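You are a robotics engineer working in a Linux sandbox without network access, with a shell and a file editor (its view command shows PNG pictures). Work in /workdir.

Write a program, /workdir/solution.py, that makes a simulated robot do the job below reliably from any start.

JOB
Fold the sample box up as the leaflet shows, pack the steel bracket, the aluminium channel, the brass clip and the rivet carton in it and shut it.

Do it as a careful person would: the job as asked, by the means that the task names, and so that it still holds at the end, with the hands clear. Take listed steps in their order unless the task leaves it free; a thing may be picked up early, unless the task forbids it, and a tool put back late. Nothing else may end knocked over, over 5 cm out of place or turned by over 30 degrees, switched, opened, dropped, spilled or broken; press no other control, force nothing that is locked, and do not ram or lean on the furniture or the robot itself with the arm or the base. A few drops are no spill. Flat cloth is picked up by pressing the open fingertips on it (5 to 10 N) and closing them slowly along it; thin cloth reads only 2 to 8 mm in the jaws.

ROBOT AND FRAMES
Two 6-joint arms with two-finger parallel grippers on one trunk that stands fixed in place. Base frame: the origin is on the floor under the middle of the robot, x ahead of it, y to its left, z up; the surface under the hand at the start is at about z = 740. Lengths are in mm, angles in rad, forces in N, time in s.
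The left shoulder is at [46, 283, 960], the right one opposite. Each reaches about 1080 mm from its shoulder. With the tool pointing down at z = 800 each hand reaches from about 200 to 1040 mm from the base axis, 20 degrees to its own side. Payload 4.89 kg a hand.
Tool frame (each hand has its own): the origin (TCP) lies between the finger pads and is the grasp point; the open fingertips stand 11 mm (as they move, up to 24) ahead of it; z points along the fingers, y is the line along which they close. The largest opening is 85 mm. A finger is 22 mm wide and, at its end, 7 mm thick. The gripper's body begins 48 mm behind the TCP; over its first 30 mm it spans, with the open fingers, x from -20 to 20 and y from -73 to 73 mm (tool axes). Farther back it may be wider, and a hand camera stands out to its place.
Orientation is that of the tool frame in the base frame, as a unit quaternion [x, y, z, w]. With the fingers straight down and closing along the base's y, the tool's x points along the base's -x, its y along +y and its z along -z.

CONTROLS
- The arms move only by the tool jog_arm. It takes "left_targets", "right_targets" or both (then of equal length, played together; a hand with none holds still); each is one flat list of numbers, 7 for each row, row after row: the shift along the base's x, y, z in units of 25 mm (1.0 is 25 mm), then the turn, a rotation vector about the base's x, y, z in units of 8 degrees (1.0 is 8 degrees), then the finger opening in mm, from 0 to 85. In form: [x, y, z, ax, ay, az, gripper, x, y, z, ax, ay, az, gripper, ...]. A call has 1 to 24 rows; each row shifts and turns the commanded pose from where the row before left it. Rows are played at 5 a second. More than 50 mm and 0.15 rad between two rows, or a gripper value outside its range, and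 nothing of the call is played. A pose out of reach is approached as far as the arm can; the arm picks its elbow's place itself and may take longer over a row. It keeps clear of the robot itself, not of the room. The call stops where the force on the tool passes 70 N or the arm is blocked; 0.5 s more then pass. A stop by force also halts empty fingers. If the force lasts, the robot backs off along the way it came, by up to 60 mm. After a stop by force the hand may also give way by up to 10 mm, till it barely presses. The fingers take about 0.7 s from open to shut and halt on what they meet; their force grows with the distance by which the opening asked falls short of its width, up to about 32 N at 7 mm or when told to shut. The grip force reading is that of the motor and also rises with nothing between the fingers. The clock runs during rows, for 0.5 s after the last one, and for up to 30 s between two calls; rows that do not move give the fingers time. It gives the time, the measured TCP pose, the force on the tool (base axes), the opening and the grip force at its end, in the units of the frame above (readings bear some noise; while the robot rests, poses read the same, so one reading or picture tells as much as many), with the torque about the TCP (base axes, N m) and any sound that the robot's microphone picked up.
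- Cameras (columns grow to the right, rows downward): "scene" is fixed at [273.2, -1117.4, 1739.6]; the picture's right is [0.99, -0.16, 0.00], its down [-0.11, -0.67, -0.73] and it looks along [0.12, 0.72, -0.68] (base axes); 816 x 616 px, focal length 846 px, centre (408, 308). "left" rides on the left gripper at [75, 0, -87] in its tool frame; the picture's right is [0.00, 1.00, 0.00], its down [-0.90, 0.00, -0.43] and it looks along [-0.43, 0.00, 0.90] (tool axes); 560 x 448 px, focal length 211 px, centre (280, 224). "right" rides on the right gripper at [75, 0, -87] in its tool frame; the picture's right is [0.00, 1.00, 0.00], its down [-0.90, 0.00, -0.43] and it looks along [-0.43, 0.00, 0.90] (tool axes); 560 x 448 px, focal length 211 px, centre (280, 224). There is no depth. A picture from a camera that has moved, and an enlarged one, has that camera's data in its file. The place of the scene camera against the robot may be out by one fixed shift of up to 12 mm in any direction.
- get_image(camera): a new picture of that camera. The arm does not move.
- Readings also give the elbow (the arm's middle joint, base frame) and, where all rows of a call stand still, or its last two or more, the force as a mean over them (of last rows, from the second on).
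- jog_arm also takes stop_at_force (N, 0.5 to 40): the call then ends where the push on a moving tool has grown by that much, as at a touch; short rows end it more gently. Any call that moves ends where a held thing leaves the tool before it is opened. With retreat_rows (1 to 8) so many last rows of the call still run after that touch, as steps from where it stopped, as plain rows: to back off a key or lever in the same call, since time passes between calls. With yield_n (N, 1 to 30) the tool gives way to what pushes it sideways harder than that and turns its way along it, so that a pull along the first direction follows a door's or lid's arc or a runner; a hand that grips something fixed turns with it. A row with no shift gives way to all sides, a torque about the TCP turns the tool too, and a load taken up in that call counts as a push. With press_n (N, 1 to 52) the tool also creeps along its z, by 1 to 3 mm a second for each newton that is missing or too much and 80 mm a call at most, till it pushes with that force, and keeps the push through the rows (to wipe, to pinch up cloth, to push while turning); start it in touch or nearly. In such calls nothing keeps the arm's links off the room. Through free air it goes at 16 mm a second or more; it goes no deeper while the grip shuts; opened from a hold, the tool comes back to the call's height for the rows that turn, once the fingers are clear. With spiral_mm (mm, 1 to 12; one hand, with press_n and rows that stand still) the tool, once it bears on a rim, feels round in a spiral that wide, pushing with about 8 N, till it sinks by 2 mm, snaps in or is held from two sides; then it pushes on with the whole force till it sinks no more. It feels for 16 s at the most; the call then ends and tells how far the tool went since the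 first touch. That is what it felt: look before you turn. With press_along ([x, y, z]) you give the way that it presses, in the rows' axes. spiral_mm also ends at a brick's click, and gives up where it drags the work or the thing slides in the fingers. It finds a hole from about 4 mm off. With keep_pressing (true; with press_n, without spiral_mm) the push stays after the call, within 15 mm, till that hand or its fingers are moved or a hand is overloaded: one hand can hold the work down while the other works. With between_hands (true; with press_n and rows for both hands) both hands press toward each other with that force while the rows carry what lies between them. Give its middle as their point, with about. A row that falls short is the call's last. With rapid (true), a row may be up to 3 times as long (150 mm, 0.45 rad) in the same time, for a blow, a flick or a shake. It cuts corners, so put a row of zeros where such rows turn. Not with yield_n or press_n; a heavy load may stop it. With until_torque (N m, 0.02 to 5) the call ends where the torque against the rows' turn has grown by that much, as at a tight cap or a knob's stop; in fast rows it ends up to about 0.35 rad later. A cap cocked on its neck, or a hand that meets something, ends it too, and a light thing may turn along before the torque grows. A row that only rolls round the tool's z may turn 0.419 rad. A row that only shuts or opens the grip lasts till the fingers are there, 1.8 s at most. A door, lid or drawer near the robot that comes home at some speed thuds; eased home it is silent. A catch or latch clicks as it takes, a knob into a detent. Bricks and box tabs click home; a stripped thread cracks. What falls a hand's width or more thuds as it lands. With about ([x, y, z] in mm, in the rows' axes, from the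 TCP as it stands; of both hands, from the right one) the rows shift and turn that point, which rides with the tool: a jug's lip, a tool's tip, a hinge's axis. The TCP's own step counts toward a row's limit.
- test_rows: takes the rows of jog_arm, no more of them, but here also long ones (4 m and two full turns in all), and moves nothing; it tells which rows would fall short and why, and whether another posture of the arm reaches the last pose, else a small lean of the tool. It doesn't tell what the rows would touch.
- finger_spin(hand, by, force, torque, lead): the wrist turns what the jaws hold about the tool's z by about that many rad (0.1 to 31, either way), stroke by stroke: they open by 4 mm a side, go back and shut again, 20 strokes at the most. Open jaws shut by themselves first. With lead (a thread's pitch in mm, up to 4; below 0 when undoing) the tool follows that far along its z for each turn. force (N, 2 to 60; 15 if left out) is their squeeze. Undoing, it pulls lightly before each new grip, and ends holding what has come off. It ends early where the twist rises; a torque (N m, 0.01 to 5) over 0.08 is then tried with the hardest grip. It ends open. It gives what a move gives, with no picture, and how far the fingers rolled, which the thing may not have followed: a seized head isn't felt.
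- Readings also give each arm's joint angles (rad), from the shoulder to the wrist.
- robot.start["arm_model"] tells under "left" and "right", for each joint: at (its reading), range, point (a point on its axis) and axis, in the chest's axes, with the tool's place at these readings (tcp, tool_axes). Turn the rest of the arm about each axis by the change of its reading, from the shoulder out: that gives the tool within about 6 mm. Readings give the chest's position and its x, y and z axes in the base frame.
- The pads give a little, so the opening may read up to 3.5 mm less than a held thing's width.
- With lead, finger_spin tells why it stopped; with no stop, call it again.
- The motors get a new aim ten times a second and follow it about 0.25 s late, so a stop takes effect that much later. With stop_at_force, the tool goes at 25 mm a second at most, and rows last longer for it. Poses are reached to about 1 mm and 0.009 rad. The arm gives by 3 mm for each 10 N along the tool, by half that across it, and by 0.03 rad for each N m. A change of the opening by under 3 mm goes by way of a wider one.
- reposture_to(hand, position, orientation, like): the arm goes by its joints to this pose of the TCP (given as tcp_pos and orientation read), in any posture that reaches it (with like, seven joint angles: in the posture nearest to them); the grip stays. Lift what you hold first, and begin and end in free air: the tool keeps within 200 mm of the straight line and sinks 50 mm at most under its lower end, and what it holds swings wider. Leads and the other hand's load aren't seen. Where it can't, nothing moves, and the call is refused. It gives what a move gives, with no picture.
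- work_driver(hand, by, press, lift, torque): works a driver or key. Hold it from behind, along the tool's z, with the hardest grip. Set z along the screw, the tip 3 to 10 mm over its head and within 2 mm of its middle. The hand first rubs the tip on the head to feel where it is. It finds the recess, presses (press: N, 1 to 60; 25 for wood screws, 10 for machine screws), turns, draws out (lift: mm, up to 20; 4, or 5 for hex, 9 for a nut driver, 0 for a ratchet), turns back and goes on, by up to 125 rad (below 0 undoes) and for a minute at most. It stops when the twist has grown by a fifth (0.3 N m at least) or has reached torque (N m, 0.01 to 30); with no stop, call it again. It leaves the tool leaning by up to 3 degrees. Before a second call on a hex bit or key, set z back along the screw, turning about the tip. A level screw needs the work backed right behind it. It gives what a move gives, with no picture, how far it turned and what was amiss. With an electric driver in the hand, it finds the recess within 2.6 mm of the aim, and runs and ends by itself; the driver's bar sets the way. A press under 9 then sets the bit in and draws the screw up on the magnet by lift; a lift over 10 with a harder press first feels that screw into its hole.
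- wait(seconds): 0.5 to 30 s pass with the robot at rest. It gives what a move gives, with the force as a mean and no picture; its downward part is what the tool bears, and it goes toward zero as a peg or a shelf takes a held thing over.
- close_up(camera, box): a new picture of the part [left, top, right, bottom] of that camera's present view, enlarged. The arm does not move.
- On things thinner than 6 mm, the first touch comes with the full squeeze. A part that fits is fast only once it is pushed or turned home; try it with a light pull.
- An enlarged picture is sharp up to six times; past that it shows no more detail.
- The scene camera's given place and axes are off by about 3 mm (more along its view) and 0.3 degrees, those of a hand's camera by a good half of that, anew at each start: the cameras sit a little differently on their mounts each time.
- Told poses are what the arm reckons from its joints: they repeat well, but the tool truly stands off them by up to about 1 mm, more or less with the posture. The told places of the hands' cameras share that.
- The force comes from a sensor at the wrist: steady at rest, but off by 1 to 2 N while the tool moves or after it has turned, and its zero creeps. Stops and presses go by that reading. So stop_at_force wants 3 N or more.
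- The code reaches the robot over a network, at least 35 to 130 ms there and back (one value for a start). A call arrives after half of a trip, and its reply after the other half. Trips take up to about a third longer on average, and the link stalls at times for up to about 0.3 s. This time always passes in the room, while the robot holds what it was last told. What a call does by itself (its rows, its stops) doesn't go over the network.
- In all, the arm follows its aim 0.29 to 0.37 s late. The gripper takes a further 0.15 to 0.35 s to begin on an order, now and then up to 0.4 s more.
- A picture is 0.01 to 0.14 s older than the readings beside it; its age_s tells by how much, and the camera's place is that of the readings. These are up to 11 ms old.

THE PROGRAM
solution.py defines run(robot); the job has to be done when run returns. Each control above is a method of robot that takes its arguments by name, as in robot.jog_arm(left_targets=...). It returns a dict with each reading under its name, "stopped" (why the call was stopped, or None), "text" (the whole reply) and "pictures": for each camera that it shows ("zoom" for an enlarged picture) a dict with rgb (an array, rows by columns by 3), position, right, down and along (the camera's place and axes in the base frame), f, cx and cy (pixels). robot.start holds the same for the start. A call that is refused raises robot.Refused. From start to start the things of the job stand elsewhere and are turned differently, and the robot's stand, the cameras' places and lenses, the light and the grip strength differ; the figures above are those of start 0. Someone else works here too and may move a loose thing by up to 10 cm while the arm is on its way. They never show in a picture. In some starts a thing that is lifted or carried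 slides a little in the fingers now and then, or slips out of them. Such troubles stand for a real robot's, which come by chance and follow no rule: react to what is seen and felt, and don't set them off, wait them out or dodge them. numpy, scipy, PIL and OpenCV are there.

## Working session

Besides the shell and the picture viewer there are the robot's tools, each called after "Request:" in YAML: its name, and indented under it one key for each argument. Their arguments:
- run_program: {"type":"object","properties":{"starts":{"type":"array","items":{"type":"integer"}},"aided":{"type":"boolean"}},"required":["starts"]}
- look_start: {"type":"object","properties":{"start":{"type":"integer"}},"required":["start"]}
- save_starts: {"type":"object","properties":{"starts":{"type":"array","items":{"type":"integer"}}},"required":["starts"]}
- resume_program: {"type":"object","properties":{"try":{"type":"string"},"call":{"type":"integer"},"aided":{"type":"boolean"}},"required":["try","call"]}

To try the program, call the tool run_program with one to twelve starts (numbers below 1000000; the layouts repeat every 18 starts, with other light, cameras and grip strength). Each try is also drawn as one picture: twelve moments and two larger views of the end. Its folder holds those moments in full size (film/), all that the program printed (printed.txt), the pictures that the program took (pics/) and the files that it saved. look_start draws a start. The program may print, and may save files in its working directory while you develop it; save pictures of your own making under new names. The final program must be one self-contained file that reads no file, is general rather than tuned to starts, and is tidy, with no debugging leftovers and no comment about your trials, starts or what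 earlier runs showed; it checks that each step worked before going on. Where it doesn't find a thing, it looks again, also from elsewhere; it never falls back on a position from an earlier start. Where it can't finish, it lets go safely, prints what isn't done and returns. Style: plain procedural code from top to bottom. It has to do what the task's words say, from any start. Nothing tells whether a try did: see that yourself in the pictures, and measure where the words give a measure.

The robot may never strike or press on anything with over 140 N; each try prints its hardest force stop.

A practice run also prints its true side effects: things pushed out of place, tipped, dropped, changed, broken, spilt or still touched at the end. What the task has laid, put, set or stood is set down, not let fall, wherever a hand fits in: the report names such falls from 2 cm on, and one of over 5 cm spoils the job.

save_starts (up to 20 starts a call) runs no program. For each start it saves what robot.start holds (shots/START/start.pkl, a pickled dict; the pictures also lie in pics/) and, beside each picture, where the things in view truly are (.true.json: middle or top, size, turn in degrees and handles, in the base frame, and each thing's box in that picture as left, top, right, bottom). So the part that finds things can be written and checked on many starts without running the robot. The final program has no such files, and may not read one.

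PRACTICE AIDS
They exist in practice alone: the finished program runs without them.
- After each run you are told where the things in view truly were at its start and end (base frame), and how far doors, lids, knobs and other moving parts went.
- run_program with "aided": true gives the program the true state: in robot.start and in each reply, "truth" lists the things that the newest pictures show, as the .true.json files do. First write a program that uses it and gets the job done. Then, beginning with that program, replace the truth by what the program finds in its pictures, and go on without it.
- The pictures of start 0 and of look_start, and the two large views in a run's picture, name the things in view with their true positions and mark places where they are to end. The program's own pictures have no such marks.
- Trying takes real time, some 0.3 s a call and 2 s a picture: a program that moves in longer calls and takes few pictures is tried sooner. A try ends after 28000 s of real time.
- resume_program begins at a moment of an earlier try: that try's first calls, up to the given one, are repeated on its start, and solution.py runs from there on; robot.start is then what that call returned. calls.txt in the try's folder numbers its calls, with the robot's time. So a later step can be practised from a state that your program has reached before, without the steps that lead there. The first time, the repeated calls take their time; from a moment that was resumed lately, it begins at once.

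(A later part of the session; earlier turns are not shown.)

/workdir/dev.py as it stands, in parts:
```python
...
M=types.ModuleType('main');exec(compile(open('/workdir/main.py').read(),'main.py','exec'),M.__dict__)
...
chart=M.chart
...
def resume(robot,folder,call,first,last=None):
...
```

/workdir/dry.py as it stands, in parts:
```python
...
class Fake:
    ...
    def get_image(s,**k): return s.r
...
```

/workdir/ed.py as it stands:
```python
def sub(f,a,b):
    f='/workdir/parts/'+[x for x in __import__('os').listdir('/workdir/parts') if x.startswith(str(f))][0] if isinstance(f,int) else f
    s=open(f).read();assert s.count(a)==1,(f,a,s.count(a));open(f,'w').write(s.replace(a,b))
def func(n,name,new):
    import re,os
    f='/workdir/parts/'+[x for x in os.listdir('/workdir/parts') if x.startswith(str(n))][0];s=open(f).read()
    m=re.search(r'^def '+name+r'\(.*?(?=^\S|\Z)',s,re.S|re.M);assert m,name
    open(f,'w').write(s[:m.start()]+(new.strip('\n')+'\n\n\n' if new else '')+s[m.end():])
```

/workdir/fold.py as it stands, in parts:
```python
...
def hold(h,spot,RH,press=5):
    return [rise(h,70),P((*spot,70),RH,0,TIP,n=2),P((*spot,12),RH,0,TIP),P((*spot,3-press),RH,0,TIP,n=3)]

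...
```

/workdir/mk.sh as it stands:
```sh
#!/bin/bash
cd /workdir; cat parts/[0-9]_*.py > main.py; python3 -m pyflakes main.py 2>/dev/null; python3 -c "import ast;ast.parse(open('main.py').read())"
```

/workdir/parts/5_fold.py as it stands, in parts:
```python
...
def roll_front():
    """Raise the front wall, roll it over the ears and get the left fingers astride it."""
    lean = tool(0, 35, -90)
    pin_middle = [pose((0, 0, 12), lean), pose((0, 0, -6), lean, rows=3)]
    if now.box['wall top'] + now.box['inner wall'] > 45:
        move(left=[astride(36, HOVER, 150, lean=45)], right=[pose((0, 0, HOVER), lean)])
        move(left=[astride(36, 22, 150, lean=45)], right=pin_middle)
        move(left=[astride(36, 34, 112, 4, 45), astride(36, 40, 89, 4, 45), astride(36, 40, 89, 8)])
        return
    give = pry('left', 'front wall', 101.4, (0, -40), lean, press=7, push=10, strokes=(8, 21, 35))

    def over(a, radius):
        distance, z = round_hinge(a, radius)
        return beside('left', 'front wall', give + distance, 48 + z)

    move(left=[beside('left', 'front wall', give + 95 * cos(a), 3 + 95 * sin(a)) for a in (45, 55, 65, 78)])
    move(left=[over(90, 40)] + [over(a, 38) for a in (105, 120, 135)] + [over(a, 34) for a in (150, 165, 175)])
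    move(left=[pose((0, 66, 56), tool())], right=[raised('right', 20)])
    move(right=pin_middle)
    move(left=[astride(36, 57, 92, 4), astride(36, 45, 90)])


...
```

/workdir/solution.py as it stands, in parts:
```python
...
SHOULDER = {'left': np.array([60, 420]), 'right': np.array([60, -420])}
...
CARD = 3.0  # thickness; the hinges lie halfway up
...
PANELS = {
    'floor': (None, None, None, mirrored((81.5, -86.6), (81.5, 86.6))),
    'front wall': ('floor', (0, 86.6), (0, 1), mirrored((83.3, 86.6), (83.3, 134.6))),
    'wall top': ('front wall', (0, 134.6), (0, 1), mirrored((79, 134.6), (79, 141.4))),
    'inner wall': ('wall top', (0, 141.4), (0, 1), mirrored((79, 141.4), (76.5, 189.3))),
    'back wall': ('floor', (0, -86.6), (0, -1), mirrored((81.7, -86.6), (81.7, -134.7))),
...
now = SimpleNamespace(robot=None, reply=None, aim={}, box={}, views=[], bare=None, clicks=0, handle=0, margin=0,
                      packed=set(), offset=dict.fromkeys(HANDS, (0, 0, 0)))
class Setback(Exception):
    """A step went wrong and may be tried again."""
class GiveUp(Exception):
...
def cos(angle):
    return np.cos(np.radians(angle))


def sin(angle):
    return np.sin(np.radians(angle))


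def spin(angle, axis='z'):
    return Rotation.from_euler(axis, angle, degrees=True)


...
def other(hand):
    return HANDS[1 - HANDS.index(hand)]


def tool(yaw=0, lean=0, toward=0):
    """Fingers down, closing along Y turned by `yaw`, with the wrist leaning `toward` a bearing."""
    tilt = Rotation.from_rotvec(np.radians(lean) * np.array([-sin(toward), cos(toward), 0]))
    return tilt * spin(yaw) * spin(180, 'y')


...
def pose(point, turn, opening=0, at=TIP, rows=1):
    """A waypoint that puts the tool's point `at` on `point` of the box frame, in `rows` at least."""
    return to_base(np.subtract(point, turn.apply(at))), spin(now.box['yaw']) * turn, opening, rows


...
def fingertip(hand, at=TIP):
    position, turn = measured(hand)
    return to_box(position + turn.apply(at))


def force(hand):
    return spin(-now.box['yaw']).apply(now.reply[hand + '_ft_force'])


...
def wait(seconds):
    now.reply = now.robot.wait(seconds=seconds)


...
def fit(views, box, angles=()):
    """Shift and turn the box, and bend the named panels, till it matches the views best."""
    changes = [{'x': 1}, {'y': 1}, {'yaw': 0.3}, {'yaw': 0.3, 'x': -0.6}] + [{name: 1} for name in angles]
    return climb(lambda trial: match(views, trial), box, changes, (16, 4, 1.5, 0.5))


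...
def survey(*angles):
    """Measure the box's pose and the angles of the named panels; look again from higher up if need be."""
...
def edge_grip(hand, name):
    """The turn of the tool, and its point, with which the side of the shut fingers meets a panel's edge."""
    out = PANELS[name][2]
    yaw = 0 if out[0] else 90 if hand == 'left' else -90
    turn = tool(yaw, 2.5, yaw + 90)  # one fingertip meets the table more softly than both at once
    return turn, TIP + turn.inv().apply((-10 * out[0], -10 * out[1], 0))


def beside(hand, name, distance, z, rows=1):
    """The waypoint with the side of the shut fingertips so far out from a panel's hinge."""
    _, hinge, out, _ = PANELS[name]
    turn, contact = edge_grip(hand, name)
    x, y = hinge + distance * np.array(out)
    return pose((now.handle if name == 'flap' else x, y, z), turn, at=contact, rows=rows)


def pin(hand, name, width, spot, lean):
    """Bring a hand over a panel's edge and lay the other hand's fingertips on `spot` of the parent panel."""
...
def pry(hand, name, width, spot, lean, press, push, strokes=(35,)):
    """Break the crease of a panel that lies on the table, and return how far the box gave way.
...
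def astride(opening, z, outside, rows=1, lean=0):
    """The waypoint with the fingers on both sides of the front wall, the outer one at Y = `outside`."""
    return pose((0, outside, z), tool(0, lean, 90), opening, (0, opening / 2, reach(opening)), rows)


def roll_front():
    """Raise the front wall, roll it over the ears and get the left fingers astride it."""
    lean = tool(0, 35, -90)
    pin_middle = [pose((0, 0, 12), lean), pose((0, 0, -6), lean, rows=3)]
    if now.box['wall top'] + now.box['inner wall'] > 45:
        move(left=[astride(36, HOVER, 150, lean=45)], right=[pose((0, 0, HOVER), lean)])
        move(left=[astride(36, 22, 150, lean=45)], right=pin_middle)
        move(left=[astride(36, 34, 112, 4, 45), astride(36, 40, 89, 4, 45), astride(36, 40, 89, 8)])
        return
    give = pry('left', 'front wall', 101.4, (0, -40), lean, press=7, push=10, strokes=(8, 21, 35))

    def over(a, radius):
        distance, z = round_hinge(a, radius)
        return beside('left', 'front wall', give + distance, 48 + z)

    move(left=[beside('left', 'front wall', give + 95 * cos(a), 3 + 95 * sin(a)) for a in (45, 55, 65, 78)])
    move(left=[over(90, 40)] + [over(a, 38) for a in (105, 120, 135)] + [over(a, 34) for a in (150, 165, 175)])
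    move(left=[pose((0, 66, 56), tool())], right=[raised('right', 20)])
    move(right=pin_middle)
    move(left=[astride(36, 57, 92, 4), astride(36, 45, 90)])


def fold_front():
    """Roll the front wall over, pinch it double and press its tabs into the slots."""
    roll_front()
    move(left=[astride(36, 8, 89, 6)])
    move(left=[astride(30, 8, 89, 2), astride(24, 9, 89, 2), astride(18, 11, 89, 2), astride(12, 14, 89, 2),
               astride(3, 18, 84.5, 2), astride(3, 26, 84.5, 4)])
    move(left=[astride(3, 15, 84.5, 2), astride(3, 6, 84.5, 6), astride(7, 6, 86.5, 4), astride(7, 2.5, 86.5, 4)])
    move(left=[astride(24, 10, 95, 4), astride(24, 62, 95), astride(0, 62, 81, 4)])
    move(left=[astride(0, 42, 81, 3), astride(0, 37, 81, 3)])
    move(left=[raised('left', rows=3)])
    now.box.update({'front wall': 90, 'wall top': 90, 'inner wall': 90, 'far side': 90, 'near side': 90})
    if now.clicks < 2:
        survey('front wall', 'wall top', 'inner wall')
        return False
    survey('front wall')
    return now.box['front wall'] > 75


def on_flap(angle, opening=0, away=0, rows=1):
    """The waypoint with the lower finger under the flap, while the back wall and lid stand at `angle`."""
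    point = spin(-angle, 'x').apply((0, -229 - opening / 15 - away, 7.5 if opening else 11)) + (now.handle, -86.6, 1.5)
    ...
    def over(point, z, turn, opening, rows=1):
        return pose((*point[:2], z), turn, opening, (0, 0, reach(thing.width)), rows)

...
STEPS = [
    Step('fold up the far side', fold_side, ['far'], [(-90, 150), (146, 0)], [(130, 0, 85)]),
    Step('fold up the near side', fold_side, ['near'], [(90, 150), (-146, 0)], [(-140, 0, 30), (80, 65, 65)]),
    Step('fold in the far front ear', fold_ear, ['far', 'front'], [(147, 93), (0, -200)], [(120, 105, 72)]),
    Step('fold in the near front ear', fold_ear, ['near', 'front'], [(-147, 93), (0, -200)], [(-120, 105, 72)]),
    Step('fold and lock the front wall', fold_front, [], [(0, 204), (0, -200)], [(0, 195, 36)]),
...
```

```bash
cd /workdir && python3 - <<'EOF'
from ed import *
func(5,'pry','''def pry(hand, name, width, spot, lean, press, push, strokes=(35,), bow=0):
    """Break the crease of a panel that lies on the table, and return how far the box gave way.

    The other hand pins the parent panel at `spot`, aiming `press` mm into it. The fingers push on
    the panel's edge with `push` newtons and lift it by friction, to each angle of `strokes` in
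    turn. A short first stroke leaves the edge proud of the table, which gives the next a surer hold.
    A panel with creases of its own bends as it rises, so the fingers follow it by `bow` mm a degree.
    """
    hinge, out = (np.array([*vector, 0]) for vector in PANELS[name][1:3])
    contact = edge_grip(hand, name)[1]

    def at(distance, z, rows=1):
        return beside(hand, name, distance, z, rows)

    pin(hand, name, width, spot, lean)
    if not move(**{hand: [at(width + 6, -4, 8)]}, touch=3):
        raise Setback('no table under the fingers')
    floor, idle = min(fingertip(hand)[2], 1), force(hand)
    move(**{hand: [at(width + 6, floor + 2), at(width + 3, floor + 1)],
            other(hand): [pose((*spot, CARD - press), lean, rows=4)]})

    # A push along the arm makes the hand rise or sink a little.
    outward = now.aim[hand][0][:2] - SHOULDER[hand]
    sag = -0.1 * spin(now.box['yaw']).apply(out)[:2] @ outward / np.linalg.norm(outward)
    distance, z = width - 6, floor + 0.6 + 9 * sag
    move(**{hand: [at(distance, z, 4)]})
    for _ in range(4):
        missing = push - (force(hand) - idle) @ out
        if missing < 2:
            break
        step = np.clip(missing / 1.4, 1, 5)
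        distance, z = distance - step, z + floor + 0.6 - fingertip(hand, contact)[2] + 1.4 * step * sag
        move(**{hand: [at(distance, z, 2)]})
    edge = (fingertip(hand, contact) - hinge) @ out
    give = edge - width + 0.5

    def arc(angles):
        return [at(give + (distance - give) * cos(a) - bow * a, z + width * sin(a)) for a in angles]

    for top in strokes:
        move(**{hand: [at(edge + 0.3, floor + 0.6, 2), at(edge + 0.3, floor - 1.5, 2)]})
        move(**{hand: [at(distance, z - 1, 3)]})
        move(**{hand: arc(a for a in (0.5, 1.5, 3, 5, 8, 12, 16, 21, 27, 35) if a <= top)})
        if top < strokes[-1]:
            move(**{hand: arc(np.linspace(top, 0.3 * top, 6)) + [at(edge + 1.5, z + width * sin(top / 4), 3)]})
    return give
''')
sub(5,"strokes=(8, 21, 35))","strokes=(8, 21, 35), bow=0.14)")
sub(5,"give + 95 * cos(a), 3 + 95 * sin(a)) for a in (45, 55, 65, 78)","give + 90 * cos(a), 3 + 92 * sin(a)) for a in (45, 55, 65, 78)")
EOF
./mk.sh; cat > exp.py <<'EOF'
from dev import *
import re
def probe(robot,folder,call,every=True):
    mv=M.move
    def move(*a,**k):
        r=mv(*a,**k);fn=inspect.stack(0)[1]
        if fn.function=='roll_front' or fn.function=='pry' and 'top' in fn.frame.f_locals and every:
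            p,F=M.fingertip('left'),M.force('left');M.now.robot.get_image(camera='scene')
            print(f'{p[1]:.0f},{p[2]:.0f} F{F[1]:.0f}',*[round(T.get('sample box '+k,{}).get('now',-99)) for k in ('front wall','wall top','inner wall')],end=' | ')
        return r
    M.move=move;M.ATTEMPTS=1
    resume(robot,folder,call,4,5)
EOF
printf "import sys; sys.path.insert(0,'/workdir')\nfrom exp import *\ndef run(robot): probe(robot,'063_start155',128)\n" > solution.py
```

```text
(no output)
```

Request:
resume_program:
  try: "063_start155"
  call: 128
  aided: true

```text
start 155: the program ran to its end; ended at 305 s after 55 calls; force stops 0; side effects: none; picture: runs/064_start155/film.png
truly, at the start (base frame, mm): sample box middle [360.0, -126.0, 741.0], turned 179.0 degrees; steel bracket middle [235.0, 87.0, 749.0], turned 15.0 degrees; sample box inside top [360.0, -127.0, 743.0], turned 179.0 degrees; aluminium channel middle [300.0, 259.0, 749.0], turned 23.0 degrees; brass clip middle [338.0, 188.0, 749.0], turned -140.0 degrees; rivet carton middle [420.0, 226.0, 749.0], turned 143.0 degrees; box leaflet middle [717.0, -172.0, 873.0], turned -103.0 degrees; sample box left side middle [466.0, -128.0, 741.0], turned to 0.0 degrees (shut 90.0, open 0.0); sample box left front ear middle [468.0, -16.0, 741.0], turned to -0.0 degrees (shut 90.0, open 0.0); sample box left back ear middle [463.0, -239.0, 741.0], turned to 0.0 degrees (shut 90.0, open 0.0); sample box front wall middle [363.0, -15.0, 741.0], turned to -0.0 degrees (shut 90.0, open 0.0); sample box wall top middle [364.0, 12.0, 741.0], turned to -0.0 degrees (shut 90.0, open 0.0); sample box inner wall middle [364.0, 39.0, 741.0], turned to 0.0 degrees (shut 90.0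, open 0.0); sample box back wall middle [357.0, -236.0, 741.0], turned to -0.0 degrees (shut 90.0, open 0.0); sample box left lid wing middle [450.0, -348.0, 741.0], turned to 0.0 degrees (shut 90.0, open 0.0)
truly, at the end (base frame, mm): sample box middle [395.0, -109.0, 741.0], turned 179.0 degrees; steel bracket middle [235.0, 87.0, 749.0], turned 15.0 degrees; sample box inside top [395.0, -111.0, 743.0], turned 179.0 degrees; aluminium channel middle [300.0, 259.0, 749.0], turned 23.0 degrees; brass clip middle [338.0, 188.0, 749.0], turned -140.0 degrees; rivet carton middle [420.0, 226.0, 749.0], turned 143.0 degrees; sample box wall top middle [396.0, -26.0, 789.0], turned to 92.8 degrees (shut 90.0, open 0.0); sample box front wall middle [396.0, -22.0, 766.0], turned to 89.4 degrees (shut 90.0, open 0.0); sample box inner wall middle [396.0, -30.0, 765.0], turned to 86.3 degrees (shut 90.0, open 0.0); sample box right front ear middle [344.0, -25.0, 765.0], turned to 89.6 degrees (shut 90.0, open 0.0); sample box lid middle [392.0, -325.0, 742.0], turned to -0.1 degrees (shut 90.0, open 0.0); sample box left lid wing middle [487.0, -330.0, 742.0], turned to 0.3 degrees (shut 90.0, open 0.0); sample box lid flap middle [391.0, -423.0, 752.0], turned to 31.4 degrees (shut 90.0, open 0.0); sample box left side middle [476.0, -110.0, 766.0], turned to 90.4 degrees (shut 90.0, open 0.0); sample box left back ear middle [491.0, -215.0, 766.0], turned to -37.6 degrees (shut 90.0, open 0.0); sample box back wall middle [393.0, -220.0, 742.0], turned to 0.1 degrees (shut 90.0, open 0.0)
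truly, parts that move: sample box left side turns from 90 (shut) to 0 (open) degrees: 0 at the start, 0 to 157.8 on the way, 90.4 at the end; sample box left front ear turns from 90 (shut) to 0 (open) degrees: -0 at the start, -69 to 166.7 on the way, 89.6 at the end; sample box left back ear turns from 90 (shut) to 0 (open) degrees: 0 at the start, -68.9 to 0 on the way, -37.6 at the end; sample box front wall turns from 90 (shut) to 0 (open) degrees: -0 at the start, -0 to 90.6 on the way, 89.4 at the end; sample box wall top turns from 90 (shut) to 0 (open) degrees: -0 at the start, -0 to 97.7 on the way, 92.8 at the end; sample box inner wall turns from 90 (shut) to 0 (open) degrees: 0 at the start, 0 to 110.7 on the way, 86.3 at the end; sample box back wall turns from 90 (shut) to 0 (open) degrees: -0 at the start, -0.1 to 1.6 on the way, 0.1 at the end; sample box left lid wing turns from 90 (shut) to 0 (open) degrees: 0 at the start, 0 to 0.4 on the way, 0.3 at the end
197,0 F0 0 0 0 | 196,0 F10 0 0 0 | 194,15 F12 3 6 5 | 198,5 F-0 0 1 1 | 197,0 F1 0 1 1 | 195,0 F7 0 1 1 | 186,38 F7 13 12 11 | 198,12 F-1 0 1 1 | 197,0 F1 0 1 1 | 195,1 F7 1 1 1 | 171,61 F5 26 15 13 | 115,95 F3 68 13 8 | 61,56 F-1 90 71 12 | 65,58 F-2 87 70 8 | 65,59 F-2 87 69 8 | 72,46 F-2 89 89 10 | The box is folded, packed and shut.
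```

```bash
cd /workdir && cat > exp.py <<'EOF'
from dev import *
def slip(robot,folder,call,variants):
    "time for which the edge stays on the finger at the top of a stroke"
    def action():
        name,w='front wall',101.4;lean=M.tool(0,35,-90);R=[0]
        def eg(hand,name):
            t=M.tool(90,R[0],180);return t,M.TIP+t.inv().apply((0,-10,0))
        M.edge_grip=eg
        at=lambda d,z,r=1:M.beside('left',name,d,z,r)
        M.pin('left',name,w,(0,-40),lean);M.move(right=[M.pose((0,-40,-4),lean,rows=4)])
        for R[0],bow,dz in variants:
            M.move(left=[at(w+4,3,3)]);idle=M.force('left')
            M.move(left=[at(w+1,0.6,2),at(w-.5,-1.5,2)]);M.move(left=[at(w-6,dz,3)]);z0=M.fingertip('left')[2];F0=(M.force('left')-idle)[1]
            M.move(left=[at((w-6)*M.cos(a)-bow*a,1+dz+w*M.sin(a)) for a in (.5,1.5,3,5,8,12,16)]);o=[]
            for k in range(6):
                o.append(round((M.force('left')-idle)[1]))
                if o[-1]<2: break
                M.wait(0.7)
            M.move(left=[at(w+6,30,2)]);M.now.robot.get_image(camera='scene')
            print(R[0],bow,dz,f'z{z0:.1f} F{F0:.0f}',o,*[round(T['sample box '+k]['now'],1) for k in ('front wall','wall top','inner wall')])
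            M.move(left=[at(w-14,30,2),at(w-14,0,4)]);M.wait(3);M.move(left=[at(w-14,12,2),at(w+5,12,2)])
        return True
    M.STEPS[4]=M.STEPS[4]._replace(action=action);M.ATTEMPTS=1
    resume(robot,folder,call,4,5)
EOF
printf "import sys; sys.path.insert(0,'/workdir')\nfrom exp import *\ndef run(robot): slip(robot,'063_start155',128,[(2.5,0,0),(0,0,0),(2.5,0,0),(0,0,0),(2.5,.14,0),(0,.14,0),(2.5,.14,1),(0,.14,1),(2.5,0,0),(0,0,0)])\n" > solution.py
```

```text
(no output)
```

Request:
resume_program:
  try: "063_start155"
  call: 128
  aided: true

```text
start 155: the program ran to its end; ended at 456 s after 150 calls; force stops 0; side effects: sample box is still touched; picture: runs/065_start155/film.png
truly, at the start (base frame, mm): sample box middle [360.0, -126.0, 741.0], turned 179.0 degrees; steel bracket middle [235.0, 87.0, 749.0], turned 15.0 degrees; sample box inside top [360.0, -127.0, 743.0], turned 179.0 degrees; aluminium channel middle [300.0, 259.0, 749.0], turned 23.0 degrees; brass clip middle [338.0, 188.0, 749.0], turned -140.0 degrees; rivet carton middle [420.0, 226.0, 749.0], turned 143.0 degrees; box leaflet middle [717.0, -172.0, 873.0], turned -103.0 degrees; sample box left side middle [466.0, -128.0, 741.0], turned to 0.0 degrees (shut 90.0, open 0.0); sample box left front ear middle [468.0, -16.0, 741.0], turned to -0.0 degrees (shut 90.0, open 0.0); sample box left back ear middle [463.0, -239.0, 741.0], turned to 0.0 degrees (shut 90.0, open 0.0); sample box front wall middle [363.0, -15.0, 741.0], turned to -0.0 degrees (shut 90.0, open 0.0); sample box wall top middle [364.0, 12.0, 741.0], turned to -0.0 degrees (shut 90.0, open 0.0); sample box inner wall middle [364.0, 39.0, 741.0], turned to 0.0 degrees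 (shut 90.0, open 0.0); sample box back wall middle [357.0, -236.0, 741.0], turned to -0.0 degrees (shut 90.0, open 0.0); sample box left lid wing middle [450.0, -348.0, 741.0], turned to 0.0 degrees (shut 90.0, open 0.0)
truly, at the end (base frame, mm): sample box middle [395.0, -111.0, 741.0], turned 179.0 degrees; steel bracket middle [235.0, 87.0, 749.0], turned 15.0 degrees; sample box inside top [395.0, -113.0, 743.0], turned 179.0 degrees; aluminium channel middle [300.0, 259.0, 749.0], turned 23.0 degrees; brass clip middle [338.0, 188.0, 749.0], turned -140.0 degrees; rivet carton middle [420.0, 226.0, 749.0], turned 143.0 degrees; sample box inner wall middle [398.0, 54.0, 742.0], turned to 0.0 degrees (shut 90.0, open 0.0); sample box back wall middle [393.0, -222.0, 742.0], turned to 0.4 degrees (shut 90.0, open 0.0); sample box wall top middle [398.0, 27.0, 742.0], turned to -0.1 degrees (shut 90.0, open 0.0); sample box left side middle [477.0, -112.0, 766.0], turned to 88.0 degrees (shut 90.0, open 0.0); sample box right side middle [313.0, -109.0, 766.0], turned to 87.8 degrees (shut 90.0, open 0.0); sample box front wall middle [397.0, 0.0, 742.0], turned to -0.0 degrees (shut 90.0, open 0.0); sample box left back ear middle [492.0, -217.0, 765.0], turned to -37.5 degrees (shut 90.0, open 0.0); sample box right back ear middle [294.0, -213.0, 765.0], turned to -38.5 degrees (shut 90.0, open 0.0); sample box left front ear middle [450.0, -30.0, 767.0], turned to 92.7 degrees (shut 90.0, open 0.0); sample box right front ear middle [343.0, -28.0, 767.0], turned to 92.4 degrees (shut 90.0, open 0.0)
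truly, parts that move: sample box left side turns from 90 (shut) to 0 (open) degrees: 0 at the start, 0 to 88 on the way, 88 at the end; sample box left front ear turns from 90 (shut) to 0 (open) degrees: -0 at the start, -0 to 92.9 on the way, 92.7 at the end; sample box left back ear turns from 90 (shut) to 0 (open) degrees: 0 at the start, -37.7 to 0 on the way, -37.5 at the end; sample box front wall turns from 90 (shut) to 0 (open) degrees: -0 at the start, -0 to 10.1 on the way, -0 at the end; sample box wall top turns from 90 (shut) to 0 (open) degrees: -0 at the start, -0.2 to 10.4 on the way, -0.1 at the end; sample box inner wall turns from 90 (shut) to 0 (open) degrees: 0 at the start, -0.1 to 9.7 on the way, 0 at the end; sample box back wall turns from 90 (shut) to 0 (open) degrees: -0 at the start, -0 to 0.4 on the way, 0.4 at the end; sample box left lid wing turns from 90 (shut) to 0 (open) degrees: 0 at the start, 0 to 0.4 on the way, 0.4 at the end
2.5 0 0 z0.5 F14 [8, 8, 8, 8, 8, 8] -0.0 -0.0 0.1
0 0 0 z0.3 F10 [6, 6, 6, 6, 6, 6] 0.2 -0.1 0.0
2.5 0 0 z0.3 F10 [5, 5, 5, 6, 5, 6] 0.3 -0.1 -0.1
0 0 0 z0.2 F6 [5, 5, 5, 5, 5, 5] 0.1 -0.0 0.2
2.5 0.14 0 z0.4 F10 [10, 10, 9, 10, 9, 9] 0.3 -0.2 -0.1
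0 0.14 0 z0.3 F6 [8, 8, 8, 8, 8, 8] 0.1 -0.1 -0.0
2.5 0.14 1 z1.4 F6 [8, 8, 8, 8, 8, 7] 0.2 0.1 0.2
0 0.14 1 z1.3 F3 [5, 5, 5, 5, 5, 5] -0.0 0.0 0.1
2.5 0 0 z0.4 F4 [0] -0.0 0.7 0.9
0 0 0 z0.6 F3 [0] 0.2 0.7 0.9
The box is folded, packed and shut.
```

```bash
cd /workdir && python3 - <<'EOF'
from ed import *
sub(5,"press=7, push=10, strokes=(8, 21, 35), bow=0.14)","press=9, push=10, strokes=(16, 27, 35), bow=0.14)")
sub(5,"""    edge = (fingertip(hand, contact) - hinge) @ out
""","""    if missing > push - 3:  # the panel is off the table already
        return 0
    edge = (fingertip(hand, contact) - hinge) @ out
""")
sub(5,"""z + width * sin(top / 4), 3)]})
""","""z + width * sin(top / 4), 3)]})
            distance -= 0.7  # the box creeps with each stroke
""")
sub(5,"def roll_front():",'''def measure_front():
    """Tell from the newest views whether the front wall lies flat, stands or is rolled over."""
    guesses = [{**now.box, 'front wall': front, 'wall top': top, 'inner wall': inner}
               for front, top, inner in ((0, 0, 0), (50, 0, 0), (70, 60, 30))]
    now.box = max((fit(now.views, guess, ['front wall']) for guess in guesses), key=partial(match, now.views))
    chart()


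def roll_front():''')
sub(5,"""    roll_front()
    move(left=[astride(36, 8""","""    measure_front()
    roll_front()
    move(left=[astride(36, 8""")
sub(5,"""    if now.clicks < 2:
        survey('front wall', 'wall top', 'inner wall')
        return False
    survey('front wall')
    return now.box['front wall'] > 75
""","""    survey('front wall')
    if now.clicks >= 2 and now.box['front wall'] > 75:
        return True
    measure_front()
    return False
""")
EOF
./mk.sh; cat > exp.py <<'EOF'
from dev import *
def probe(robot,folder,call,abort=()):
    "abort: raise a setback after these probed moves"
    mv=M.move;K=[0]
    def move(*a,**k):
        r=mv(*a,**k);fn=inspect.stack(0)[1]
        if fn.function=='roll_front' or fn.function=='pry' and 'top' in fn.frame.f_locals:
            p,F=M.fingertip('left'),M.force('left');K[0]+=1
            if p[2]>3:
                M.now.robot.get_image(camera='scene')
                print(f'{K[0]}: {p[1]:.0f},{p[2]:.0f} F{F[1]:.0f}',*[round(T.get('sample box '+k,{}).get('now',-99)) for k in ('front wall','wall top','inner wall')],end=' | ')
            if K[0] in abort: raise M.Setback('test')
        return r
    mf=M.measure_front
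    def measure_front(): mf();print('seen',*[f"{M.now.box[k]:.0f}/{T['sample box '+k]['now']:.0f}" for k in ('front wall','wall top','inner wall')])
    M.move=move;M.measure_front=measure_front
    resume(robot,folder,call,4,5)
EOF
printf "import sys; sys.path.insert(0,'/workdir')\nfrom exp import *\ndef run(robot): probe(robot,'063_start161',79)\n" > solution.py
```

```text
(no output)
```

Request:
resume_program:
  try: "063_start161"
  call: 79
  aided: true

```text
start 161: the program ran to its end; ended at 227 s after 50 calls; force stops 0; side effects: none; picture: runs/066_start161/film.png
truly, at the start (base frame, mm): sample box middle [482.0, -190.0, 741.0], turned -179.0 degrees; steel bracket middle [505.0, 73.0, 749.0], turned -89.0 degrees; sample box inside top [482.0, -192.0, 743.0], turned -179.0 degrees; aluminium channel middle [327.0, 33.0, 749.0], turned 9.0 degrees; brass clip middle [500.0, 164.0, 749.0], turned -98.0 degrees; rivet carton middle [412.0, 135.0, 749.0], turned 113.0 degrees; sample box left back ear middle [589.0, -299.0, 741.0], turned to 0.0 degrees (shut 90.0, open 0.0); sample box left lid wing middle [581.0, -408.0, 741.0], turned to 0.0 degrees (shut 90.0, open 0.0); sample box left side middle [588.0, -189.0, 741.0], turned to 0.0 degrees (shut 90.0, open 0.0); sample box back wall middle [483.0, -301.0, 741.0], turned to -0.0 degrees (shut 90.0, open 0.0); sample box lid middle [485.0, -406.0, 741.0], turned to 0.0 degrees (shut 90.0, open 0.0); sample box left front ear middle [586.0, -76.0, 741.0], turned to -0.0 degrees (shut 90.0, open 0.0); sample box inner wall middle [480.0, -25.0, 741.0], turned to 0.0 degrees (shut 90.0, open 0.0); box leaflet middle [837.0, -92.0, 873.0], turned -89.0 degrees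; sample box wall top middle [480.0, -52.0, 741.0], turned to -0.0 degrees (shut 90.0, open 0.0); sample box lid flap middle [486.0, -507.0, 741.0], turned to 0.0 degrees (shut 90.0, open 0.0)
truly, at the end (base frame, mm): sample box middle [483.0, -193.0, 741.0], turned -178.0 degrees; steel bracket middle [505.0, 73.0, 749.0], turned -89.0 degrees; sample box inside top [483.0, -194.0, 743.0], turned -178.0 degrees; aluminium channel middle [327.0, 33.0, 749.0], turned 9.0 degrees; brass clip middle [500.0, 164.0, 749.0], turned -98.0 degrees; rivet carton middle [412.0, 135.0, 749.0], turned 113.0 degrees; sample box wall top middle [481.0, -109.0, 789.0], turned to 92.1 degrees (shut 90.0, open 0.0); sample box front wall middle [481.0, -106.0, 766.0], turned to 89.4 degrees (shut 90.0, open 0.0); sample box inner wall middle [481.0, -113.0, 766.0], turned to 87.1 degrees (shut 90.0, open 0.0); sample box right front ear middle [429.0, -111.0, 765.0], turned to 89.6 degrees (shut 90.0, open 0.0); sample box lid middle [489.0, -409.0, 742.0], turned to -0.2 degrees (shut 90.0, open 0.0); sample box left lid wing middle [584.0, -410.0, 742.0], turned to 0.0 degrees (shut 90.0, open 0.0); sample box left side middle [564.0, -191.0, 766.0], turned to 91.4 degrees (shut 90.0, open 0.0); sample box left back ear middle [583.0, -295.0, 766.0], turned to -36.9 degrees (shut 90.0, open 0.0); sample box lid flap middle [491.0, -510.0, 742.0], turned to 0.0 degrees (shut 90.0, open 0.0); sample box back wall middle [486.0, -304.0, 742.0], turned to 0.1 degrees (shut 90.0, open 0.0)
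truly, parts that move: sample box left back ear turns from 90 (shut) to 0 (open) degrees: 0 at the start, -68.2 to 0 on the way, -36.9 at the end; sample box left lid wing turns from 90 (shut) to 0 (open) degrees: 0 at the start, 0 to 0 on the way, 0 at the end; sample box left side turns from 90 (shut) to 0 (open) degrees: 0 at the start, 0 to 157.6 on the way, 91.4 at the end; sample box back wall turns from 90 (shut) to 0 (open) degrees: -0 at the start, -0 to 0.3 on the way, 0.1 at the end; sample box lid turns from 90 (shut) to 0 (open) degrees: 0 at the start, -0.2 to 0 on the way, -0.2 at the end; sample box left front ear turns from 90 (shut) to 0 (open) degrees: -0 at the start, -68.3 to 165.8 on the way, 89.6 at the end; sample box inner wall turns from 90 (shut) to 0 (open) degrees: 0 at the start, 0 to 103.1 on the way, 87.1 at the end; sample box wall top turns from 90 (shut) to 0 (open) degrees: -0 at the start, -0 to 97.7 on the way, 92.1 at the end
seen 2/0 0/-0 0/-0
3: 190,30 F10 6 13 12 | 4: 197,9 F0 1 1 1 | 7: 179,48 F6 16 17 14 | 8: 197,14 F-1 3 4 1 | 11: 168,60 F2 32 14 9 | 12: 114,94 F1 71 11 7 | 13: 60,56 F-0 90 72 12 | 14: 65,58 F-0 86 72 8 | 15: 65,59 F-0 86 72 8 | 16: 70,46 F-0 88 90 10 | The box is folded, packed and shut.
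```

```bash
cd /workdir && printf "import sys; sys.path.insert(0,'/workdir')\nfrom exp import *\ndef run(robot): probe(robot,'063_start161',79,(11,12,14))\n" > solution.py
```

```text
(no output)
```

Request:
resume_program:
  try: "063_start161"
  call: 79
  aided: true

```text
start 161: the program ran to its end; ended at 314 s after 102 calls; force stops 0; side effects: none; picture: runs/067_start161/film.png
truly, at the start (base frame, mm): sample box middle [482.0, -190.0, 741.0], turned -179.0 degrees; steel bracket middle [505.0, 73.0, 749.0], turned -89.0 degrees; sample box inside top [482.0, -192.0, 743.0], turned -179.0 degrees; aluminium channel middle [327.0, 33.0, 749.0], turned 9.0 degrees; brass clip middle [500.0, 164.0, 749.0], turned -98.0 degrees; rivet carton middle [412.0, 135.0, 749.0], turned 113.0 degrees; sample box left back ear middle [589.0, -299.0, 741.0], turned to 0.0 degrees (shut 90.0, open 0.0); sample box left lid wing middle [581.0, -408.0, 741.0], turned to 0.0 degrees (shut 90.0, open 0.0); sample box left side middle [588.0, -189.0, 741.0], turned to 0.0 degrees (shut 90.0, open 0.0); sample box back wall middle [483.0, -301.0, 741.0], turned to -0.0 degrees (shut 90.0, open 0.0); sample box lid middle [485.0, -406.0, 741.0], turned to 0.0 degrees (shut 90.0, open 0.0); sample box left front ear middle [586.0, -76.0, 741.0], turned to -0.0 degrees (shut 90.0, open 0.0); sample box inner wall middle [480.0, -25.0, 741.0], turned to 0.0 degrees (shut 90.0, open 0.0); box leaflet middle [837.0, -92.0, 873.0], turned -89.0 degrees; sample box wall top middle [480.0, -52.0, 741.0], turned to -0.0 degrees (shut 90.0, open 0.0); sample box lid flap middle [486.0, -507.0, 741.0], turned to 0.0 degrees (shut 90.0, open 0.0)
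truly, at the end (base frame, mm): sample box middle [486.0, -225.0, 741.0], turned -179.0 degrees; steel bracket middle [505.0, 73.0, 749.0], turned -89.0 degrees; sample box inside top [486.0, -226.0, 743.0], turned -179.0 degrees; aluminium channel middle [327.0, 33.0, 749.0], turned 9.0 degrees; brass clip middle [500.0, 164.0, 749.0], turned -98.0 degrees; rivet carton middle [412.0, 135.0, 749.0], turned 113.0 degrees; sample box wall top middle [484.0, -141.0, 789.0], turned to 93.5 degrees (shut 90.0, open 0.0); sample box front wall middle [484.0, -138.0, 766.0], turned to 89.4 degrees (shut 90.0, open 0.0); sample box inner wall middle [484.0, -145.0, 765.0], turned to 85.7 degrees (shut 90.0, open 0.0); sample box right front ear middle [432.0, -142.0, 765.0], turned to 89.6 degrees (shut 90.0, open 0.0); sample box lid middle [491.0, -441.0, 742.0], turned to -0.2 degrees (shut 90.0, open 0.0); sample box left lid wing middle [586.0, -442.0, 742.0], turned to 0.0 degrees (shut 90.0, open 0.0); sample box left side middle [567.0, -223.0, 766.0], turned to 91.4 degrees (shut 90.0, open 0.0); sample box left back ear middle [585.0, -327.0, 766.0], turned to -36.8 degrees (shut 90.0, open 0.0); sample box lid flap middle [493.0, -542.0, 741.0], turned to 0.0 degrees (shut 90.0, open 0.0); sample box back wall middle [488.0, -335.0, 742.0], turned to 0.2 degrees (shut 90.0, open 0.0)
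truly, parts that move: sample box left back ear turns from 90 (shut) to 0 (open) degrees: 0 at the start, -36.9 to 0 on the way, -36.8 at the end; sample box left lid wing turns from 90 (shut) to 0 (open) degrees: 0 at the start, 0 to 0 on the way, 0 at the end; sample box left side turns from 90 (shut) to 0 (open) degrees: 0 at the start, 0 to 91.4 on the way, 91.4 at the end; sample box back wall turns from 90 (shut) to 0 (open) degrees: -0 at the start, -0 to 0.7 on the way, 0.2 at the end; sample box lid turns from 90 (shut) to 0 (open) degrees: 0 at the start, -0.2 to 0 on the way, -0.2 at the end; sample box left front ear turns from 90 (shut) to 0 (open) degrees: -0 at the start, -0 to 94 on the way, 89.6 at the end; sample box inner wall turns from 90 (shut) to 0 (open) degrees: 0 at the start, 0 to 110.2 on the way, 85.7 at the end; sample box wall top turns from 90 (shut) to 0 (open) degrees: -0 at the start, -0 to 96.9 on the way, 93.5 at the end
seen 2/0 0/-0 0/-0
3: 190,30 F11 5 13 12 | 4: 198,9 F-0 1 1 1 | 7: 180,48 F6 17 16 14 | 8: 199,14 F-1 3 4 1 | 11: 169,60 F2 32 13 9 | Setback while trying to fold and lock the front wall: test
seen 15/11 0/3 0/1
Setback while trying to fold and lock the front wall: test
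seen 16/11 0/3 0/1
Setback while trying to fold and lock the front wall: test
seen 16/12 0/3 0/1
17: 184,29 F1 24 7 4 | 18: 195,9 F-0 12 4 1 | 21: 175,47 F2 30 9 6 | 22: 195,13 F-0 13 4 1 | 25: 166,59 F3 37 10 7 | 26: 111,93 F2 74 10 6 | 27: 57,55 F-1 90 73 12 | 28: 64,57 F0 84 76 8 | 29: 65,58 F-0 83 76 8 | 30: 71,44 F-0 88 93 10 | The box is folded, packed and shut.
```

```bash
cd /workdir && grep -E "SURVEY|pry:6(0[0-9]|1[0-9])" runs/067_start161/log.txt | sed 's/<roll_front.*fold_front:[0-9]*//' | cut -c1-90; printf "import sys; sys.path.insert(0,'/workdir')\nfrom exp import *\ndef run(robot): probe(robot,'063_start161',79,(12,14))\n" > solution.py
```

```text
SURVEY 3 box(482,-190,1.1) err(-1.2,0.8,0.1) tilt0 
SURVEY 6 box(483,-190,1.1) err(-0.2,0.8,0.1) tilt0 
SURVEY 6 box(483,-191,1.1) err(-0.2,0.3,0.1) tilt0 
14 t172 pry:605 l(0.2,196.9,1.8) e(0.1,4.5,0.6) F(1.1,13.4,0.9) g0.0
SURVEY 33 box(484,-218,1.1) err(-0.2,0.8,0.1) tilt0 front wall:2/11
SURVEY 33 box(484,-219,1.1) err(-0.2,0.3,0.1) tilt0 front wall:15/11
41 t216 pry:605 l(-0.1,195.1,1.9) e(-0.0,3.1,0.3) F(-0.8,9.3,1.4) g0.0
SURVEY 45 box(484,-220,1.1) err(-0.7,0.3,0.1) tilt0 front wall:15/11
SURVEY 45 box(484,-220,1.1) err(-0.7,0.3,0.1) tilt0 front wall:16/11
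53 t237 pry:605 l(-0.8,195.5,1.9) e(-0.7,3.4,0.5) F(-0.5,10.1,1.8) g0.0
SURVEY 58 box(485,-223,1.1) err(0.3,0.3,0.1) tilt0 
SURVEY 58 box(485,-223,1.1) err(0.3,0.3,0.1) tilt0 
66 t259 pry:605 l(-0.2,194.3,1.8) e(-0.3,2.3,0.3) F(-0.9,7.0,1.1) g0.0
67 t260 pry:612 l(-0.0,193.8,1.5) e(-0.1,3.8,0.8) F(0.1,12.2,2.2) g0.0
SURVEY 102 box(486,-225,1.3) err(-0.3,0.3,0.3) tilt0 far front ear:95/90 near front ear:95
```

Request:
resume_program:
  try: "063_start161"
  call: 79
  aided: true

```text
start 161: the program ran to its end; ended at 304 s after 102 calls; force stops 0; side effects: none; picture: runs/068_start161/film.png
truly, at the start (base frame, mm): sample box middle [482.0, -190.0, 741.0], turned -179.0 degrees; steel bracket middle [505.0, 73.0, 749.0], turned -89.0 degrees; sample box inside top [482.0, -192.0, 743.0], turned -179.0 degrees; aluminium channel middle [327.0, 33.0, 749.0], turned 9.0 degrees; brass clip middle [500.0, 164.0, 749.0], turned -98.0 degrees; rivet carton middle [412.0, 135.0, 749.0], turned 113.0 degrees; sample box left back ear middle [589.0, -299.0, 741.0], turned to 0.0 degrees (shut 90.0, open 0.0); sample box left lid wing middle [581.0, -408.0, 741.0], turned to 0.0 degrees (shut 90.0, open 0.0); sample box left side middle [588.0, -189.0, 741.0], turned to 0.0 degrees (shut 90.0, open 0.0); sample box back wall middle [483.0, -301.0, 741.0], turned to -0.0 degrees (shut 90.0, open 0.0); sample box lid middle [485.0, -406.0, 741.0], turned to 0.0 degrees (shut 90.0, open 0.0); sample box left front ear middle [586.0, -76.0, 741.0], turned to -0.0 degrees (shut 90.0, open 0.0); sample box inner wall middle [480.0, -25.0, 741.0], turned to 0.0 degrees (shut 90.0, open 0.0); box leaflet middle [837.0, -92.0, 873.0], turned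 -89.0 degrees; sample box wall top middle [480.0, -52.0, 741.0], turned to -0.0 degrees (shut 90.0, open 0.0); sample box lid flap middle [486.0, -507.0, 741.0], turned to 0.0 degrees (shut 90.0, open 0.0)
truly, at the end (base frame, mm): sample box middle [485.0, -258.0, 741.0], turned -178.0 degrees; steel bracket middle [505.0, 73.0, 749.0], turned -89.0 degrees; sample box inside top [485.0, -260.0, 743.0], turned -178.0 degrees; aluminium channel middle [327.0, 33.0, 749.0], turned 9.0 degrees; brass clip middle [500.0, 164.0, 749.0], turned -98.0 degrees; rivet carton middle [412.0, 135.0, 749.0], turned 113.0 degrees; sample box wall top middle [481.0, -175.0, 789.0], turned to 93.2 degrees (shut 90.0, open 0.0); sample box front wall middle [481.0, -171.0, 766.0], turned to 89.4 degrees (shut 90.0, open 0.0); sample box inner wall middle [482.0, -178.0, 765.0], turned to 86.0 degrees (shut 90.0, open 0.0); sample box right front ear middle [430.0, -177.0, 765.0], turned to 89.6 degrees (shut 90.0, open 0.0); sample box lid middle [493.0, -474.0, 742.0], turned to -0.2 degrees (shut 90.0, open 0.0); sample box left lid wing middle [589.0, -473.0, 742.0], turned to 0.0 degrees (shut 90.0, open 0.0); sample box left side middle [566.0, -255.0, 766.0], turned to 91.5 degrees (shut 90.0, open 0.0); sample box left back ear middle [586.0, -359.0, 766.0], turned to -36.8 degrees (shut 90.0, open 0.0); sample box lid flap middle [497.0, -575.0, 742.0], turned to 0.0 degrees (shut 90.0, open 0.0); sample box back wall middle [489.0, -369.0, 742.0], turned to 0.2 degrees (shut 90.0, open 0.0)
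truly, parts that move: sample box left back ear turns from 90 (shut) to 0 (open) degrees: 0 at the start, -36.9 to 0 on the way, -36.8 at the end; sample box left lid wing turns from 90 (shut) to 0 (open) degrees: 0 at the start, 0 to 0 on the way, 0 at the end; sample box left side turns from 90 (shut) to 0 (open) degrees: 0 at the start, 0 to 91.6 on the way, 91.5 at the end; sample box back wall turns from 90 (shut) to 0 (open) degrees: -0 at the start, -0 to 0.4 on the way, 0.2 at the end; sample box lid turns from 90 (shut) to 0 (open) degrees: 0 at the start, -0.2 to 0 on the way, -0.2 at the end; sample box left front ear turns from 90 (shut) to 0 (open) degrees: -0 at the start, -0 to 95.5 on the way, 89.6 at the end; sample box inner wall turns from 90 (shut) to 0 (open) degrees: 0 at the start, 0 to 102.9 on the way, 86 at the end; sample box wall top turns from 90 (shut) to 0 (open) degrees: -0 at the start, -0 to 93.2 on the way, 93.2 at the end
seen 2/0 0/-0 0/-0
3: 189,30 F11 4 14 13 | 4: 198,9 F-0 1 1 1 | 7: 179,48 F5 16 18 14 | 8: 198,14 F-0 2 6 1 | 11: 168,60 F1 31 15 9 | 12: 115,93 F1 70 13 8 | Setback while trying to fold and lock the front wall: test
seen 36/31 0/6 0/1
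Setback while trying to fold and lock the front wall: test
seen 36/32 0/6 0/1
17: 172,28 F1 42 7 2 | 18: 182,7 F0 34 7 2 | 21: 162,46 F1 46 7 2 | 22: 183,13 F6 19 14 8 | 25: 154,59 F1 41 18 9 | 26: 97,93 F2 76 21 10 | 27: 45,55 F1 91 68 19 | 28: 66,57 F-0 70 83 17 | 29: 66,57 F-0 70 83 16 | 30: 72,46 F-0 85 87 16 | The box is folded, packed and shut.
```

```bash
cd /workdir && printf "import sys; sys.path.insert(0,'/workdir')\nfrom exp import *\ndef run(robot): probe(robot,'063_start161',79,(13,16))\n" > solution.py
```

```text
(no output)
```

Request:
resume_program:
  try: "063_start161"
  call: 79
  aided: true

```text
start 161: the program ran to its end; ended at 398 s after 155 calls; force stops 0; side effects: none; picture: runs/069_start161/film.png
truly, at the start (base frame, mm): sample box middle [482.0, -190.0, 741.0], turned -179.0 degrees; steel bracket middle [505.0, 73.0, 749.0], turned -89.0 degrees; sample box inside top [482.0, -192.0, 743.0], turned -179.0 degrees; aluminium channel middle [327.0, 33.0, 749.0], turned 9.0 degrees; brass clip middle [500.0, 164.0, 749.0], turned -98.0 degrees; rivet carton middle [412.0, 135.0, 749.0], turned 113.0 degrees; sample box left back ear middle [589.0, -299.0, 741.0], turned to 0.0 degrees (shut 90.0, open 0.0); sample box left lid wing middle [581.0, -408.0, 741.0], turned to 0.0 degrees (shut 90.0, open 0.0); sample box left side middle [588.0, -189.0, 741.0], turned to 0.0 degrees (shut 90.0, open 0.0); sample box back wall middle [483.0, -301.0, 741.0], turned to -0.0 degrees (shut 90.0, open 0.0); sample box lid middle [485.0, -406.0, 741.0], turned to 0.0 degrees (shut 90.0, open 0.0); sample box left front ear middle [586.0, -76.0, 741.0], turned to -0.0 degrees (shut 90.0, open 0.0); sample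 box inner wall middle [480.0, -25.0, 741.0], turned to 0.0 degrees (shut 90.0, open 0.0); box leaflet middle [837.0, -92.0, 873.0], turned -89.0 degrees; sample box wall top middle [480.0, -52.0, 741.0], turned to -0.0 degrees (shut 90.0, open 0.0); sample box lid flap middle [486.0, -507.0, 741.0], turned to 0.0 degrees (shut 90.0, open 0.0)
truly, at the end (base frame, mm): sample box middle [489.0, -263.0, 741.0], turned -178.0 degrees; steel bracket middle [505.0, 73.0, 749.0], turned -89.0 degrees; sample box inside top [489.0, -265.0, 743.0], turned -178.0 degrees; aluminium channel middle [327.0, 33.0, 749.0], turned 9.0 degrees; brass clip middle [500.0, 164.0, 749.0], turned -98.0 degrees; rivet carton middle [412.0, 135.0, 749.0], turned 113.0 degrees; sample box inner wall middle [484.0, -132.0, 799.0], turned to 0.4 degrees (shut 90.0, open 0.0); sample box wall top middle [484.0, -137.0, 773.0], turned to 43.0 degrees (shut 90.0, open 0.0); sample box left front ear middle [539.0, -180.0, 767.0], turned to 93.5 degrees (shut 90.0, open 0.0); sample box front wall middle [485.0, -157.0, 755.0], turned to 35.3 degrees (shut 90.0, open 0.0); sample box right front ear middle [433.0, -183.0, 767.0], turned to 92.0 degrees (shut 90.0, open 0.0); sample box lid middle [496.0, -479.0, 742.0], turned to -0.1 degrees (shut 90.0, open 0.0); sample box left lid wing middle [592.0, -479.0, 742.0], turned to 0.0 degrees (shut 90.0, open 0.0); sample box left side middle [571.0, -260.0, 766.0], turned to 87.7 degrees (shut 90.0, open 0.0); sample box left back ear middle [591.0, -365.0, 765.0], turned to -36.8 degrees (shut 90.0, open 0.0); sample box lid flap middle [500.0, -580.0, 741.0], turned to 0.0 degrees (shut 90.0, open 0.0)
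truly, parts that move: sample box left back ear turns from 90 (shut) to 0 (open) degrees: 0 at the start, -36.9 to 0 on the way, -36.8 at the end; sample box left lid wing turns from 90 (shut) to 0 (open) degrees: 0 at the start, 0 to 0 on the way, 0 at the end; sample box left side turns from 90 (shut) to 0 (open) degrees: 0 at the start, 0 to 87.8 on the way, 87.7 at the end; sample box back wall turns from 90 (shut) to 0 (open) degrees: -0 at the start, -0 to 0.3 on the way, 0.1 at the end; sample box lid turns from 90 (shut) to 0 (open) degrees: 0 at the start, -0.1 to 0 on the way, -0.1 at the end; sample box left front ear turns from 90 (shut) to 0 (open) degrees: -0 at the start, -0 to 94 on the way, 93.5 at the end; sample box inner wall turns from 90 (shut) to 0 (open) degrees: 0 at the start, 0 to 13.9 on the way, 0.4 at the end; sample box wall top turns from 90 (shut) to 0 (open) degrees: -0 at the start, -0 to 87.9 on the way, 43 at the end
seen 2/0 0/-0 0/-0
3: 190,30 F10 5 13 12 | 4: 198,9 F0 1 1 1 | 7: 179,48 F6 16 17 14 | 8: 198,14 F-0 3 4 1 | 11: 169,60 F2 32 13 9 | 12: 114,94 F2 70 11 7 | 13: 60,56 F0 91 72 12 | Setback while trying to fold and lock the front wall: test
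seen 66/46 0/34 0/1
14: 115,93 F1 61 37 1 | 15: 62,55 F0 81 85 10 | 16: 66,57 F-0 74 88 8 | Setback while trying to fold and lock the front wall: test
seen 70/46 0/48 0/1
17: 116,93 F0 46 48 1 | 18: 63,54 F0 46 48 1 | 19: 66,57 F-0 46 48 1 | 20: 66,57 F-0 46 48 1 | 21: 73,44 F-0 45 48 1 | seen 62/35 0/43 0/0
Could not fold and lock the front wall yet.
seen 62/35 0/43 0/0
22: 115,93 F0 46 45 0 | 23: 63,55 F-0 46 45 0 | 24: 66,56 F-0 46 45 0 | 25: 66,57 F-0 46 45 0 | 26: 73,44 F-0 46 45 0 | seen 62/35 0/43 0/0
Could not fold and lock the front wall yet.
seen 62/35 0/43 0/0
27: 115,93 F-0 46 47 0 | 28: 63,54 F-0 46 47 0 | 29: 66,57 F-0 46 47 0 | 30: 66,57 F-1 46 47 0 | 31: 72,44 F-0 46 47 0 | seen 61/35 0/43 0/0
Could not fold and lock the front wall yet.
Stopped: could not fold and lock the front wall. Not done: fold and lock the front wall
```

```bash
cd /workdir && python3 - <<'EOF'
from ed import *
sub(5,"((0, 0, 0), (50, 0, 0), (70, 60, 30))","((0, 0, 0), (35, 0, 0), (45, 45, 0), (70, 70, 45))")
sub(5,"if now.box['wall top'] + now.box['inner wall'] > 45:","if now.box['front wall'] + now.box['wall top'] > 55:")
EOF
./mk.sh; grep SURVEY runs/069_start161/log.txt | cut -c1-60 | tail -5
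```

```text
SURVEY 123 box(487,-261,2.0) err(-0.7,2.8,0.0) tilt0 inner w
SURVEY 123 box(486,-263,2.2) err(-1.6,0.8,0.2) tilt0 wall to
SURVEY 123 box(486,-263,2.2) err(-1.6,0.8,0.2) tilt0 wall to
SURVEY 154 box(488,-261,2.2) err(-0.6,1.8,0.2) tilt0 inner w
SURVEY 154 box(488,-264,2.2) err(-1.1,-1.2,0.2) tilt0 wall t
```

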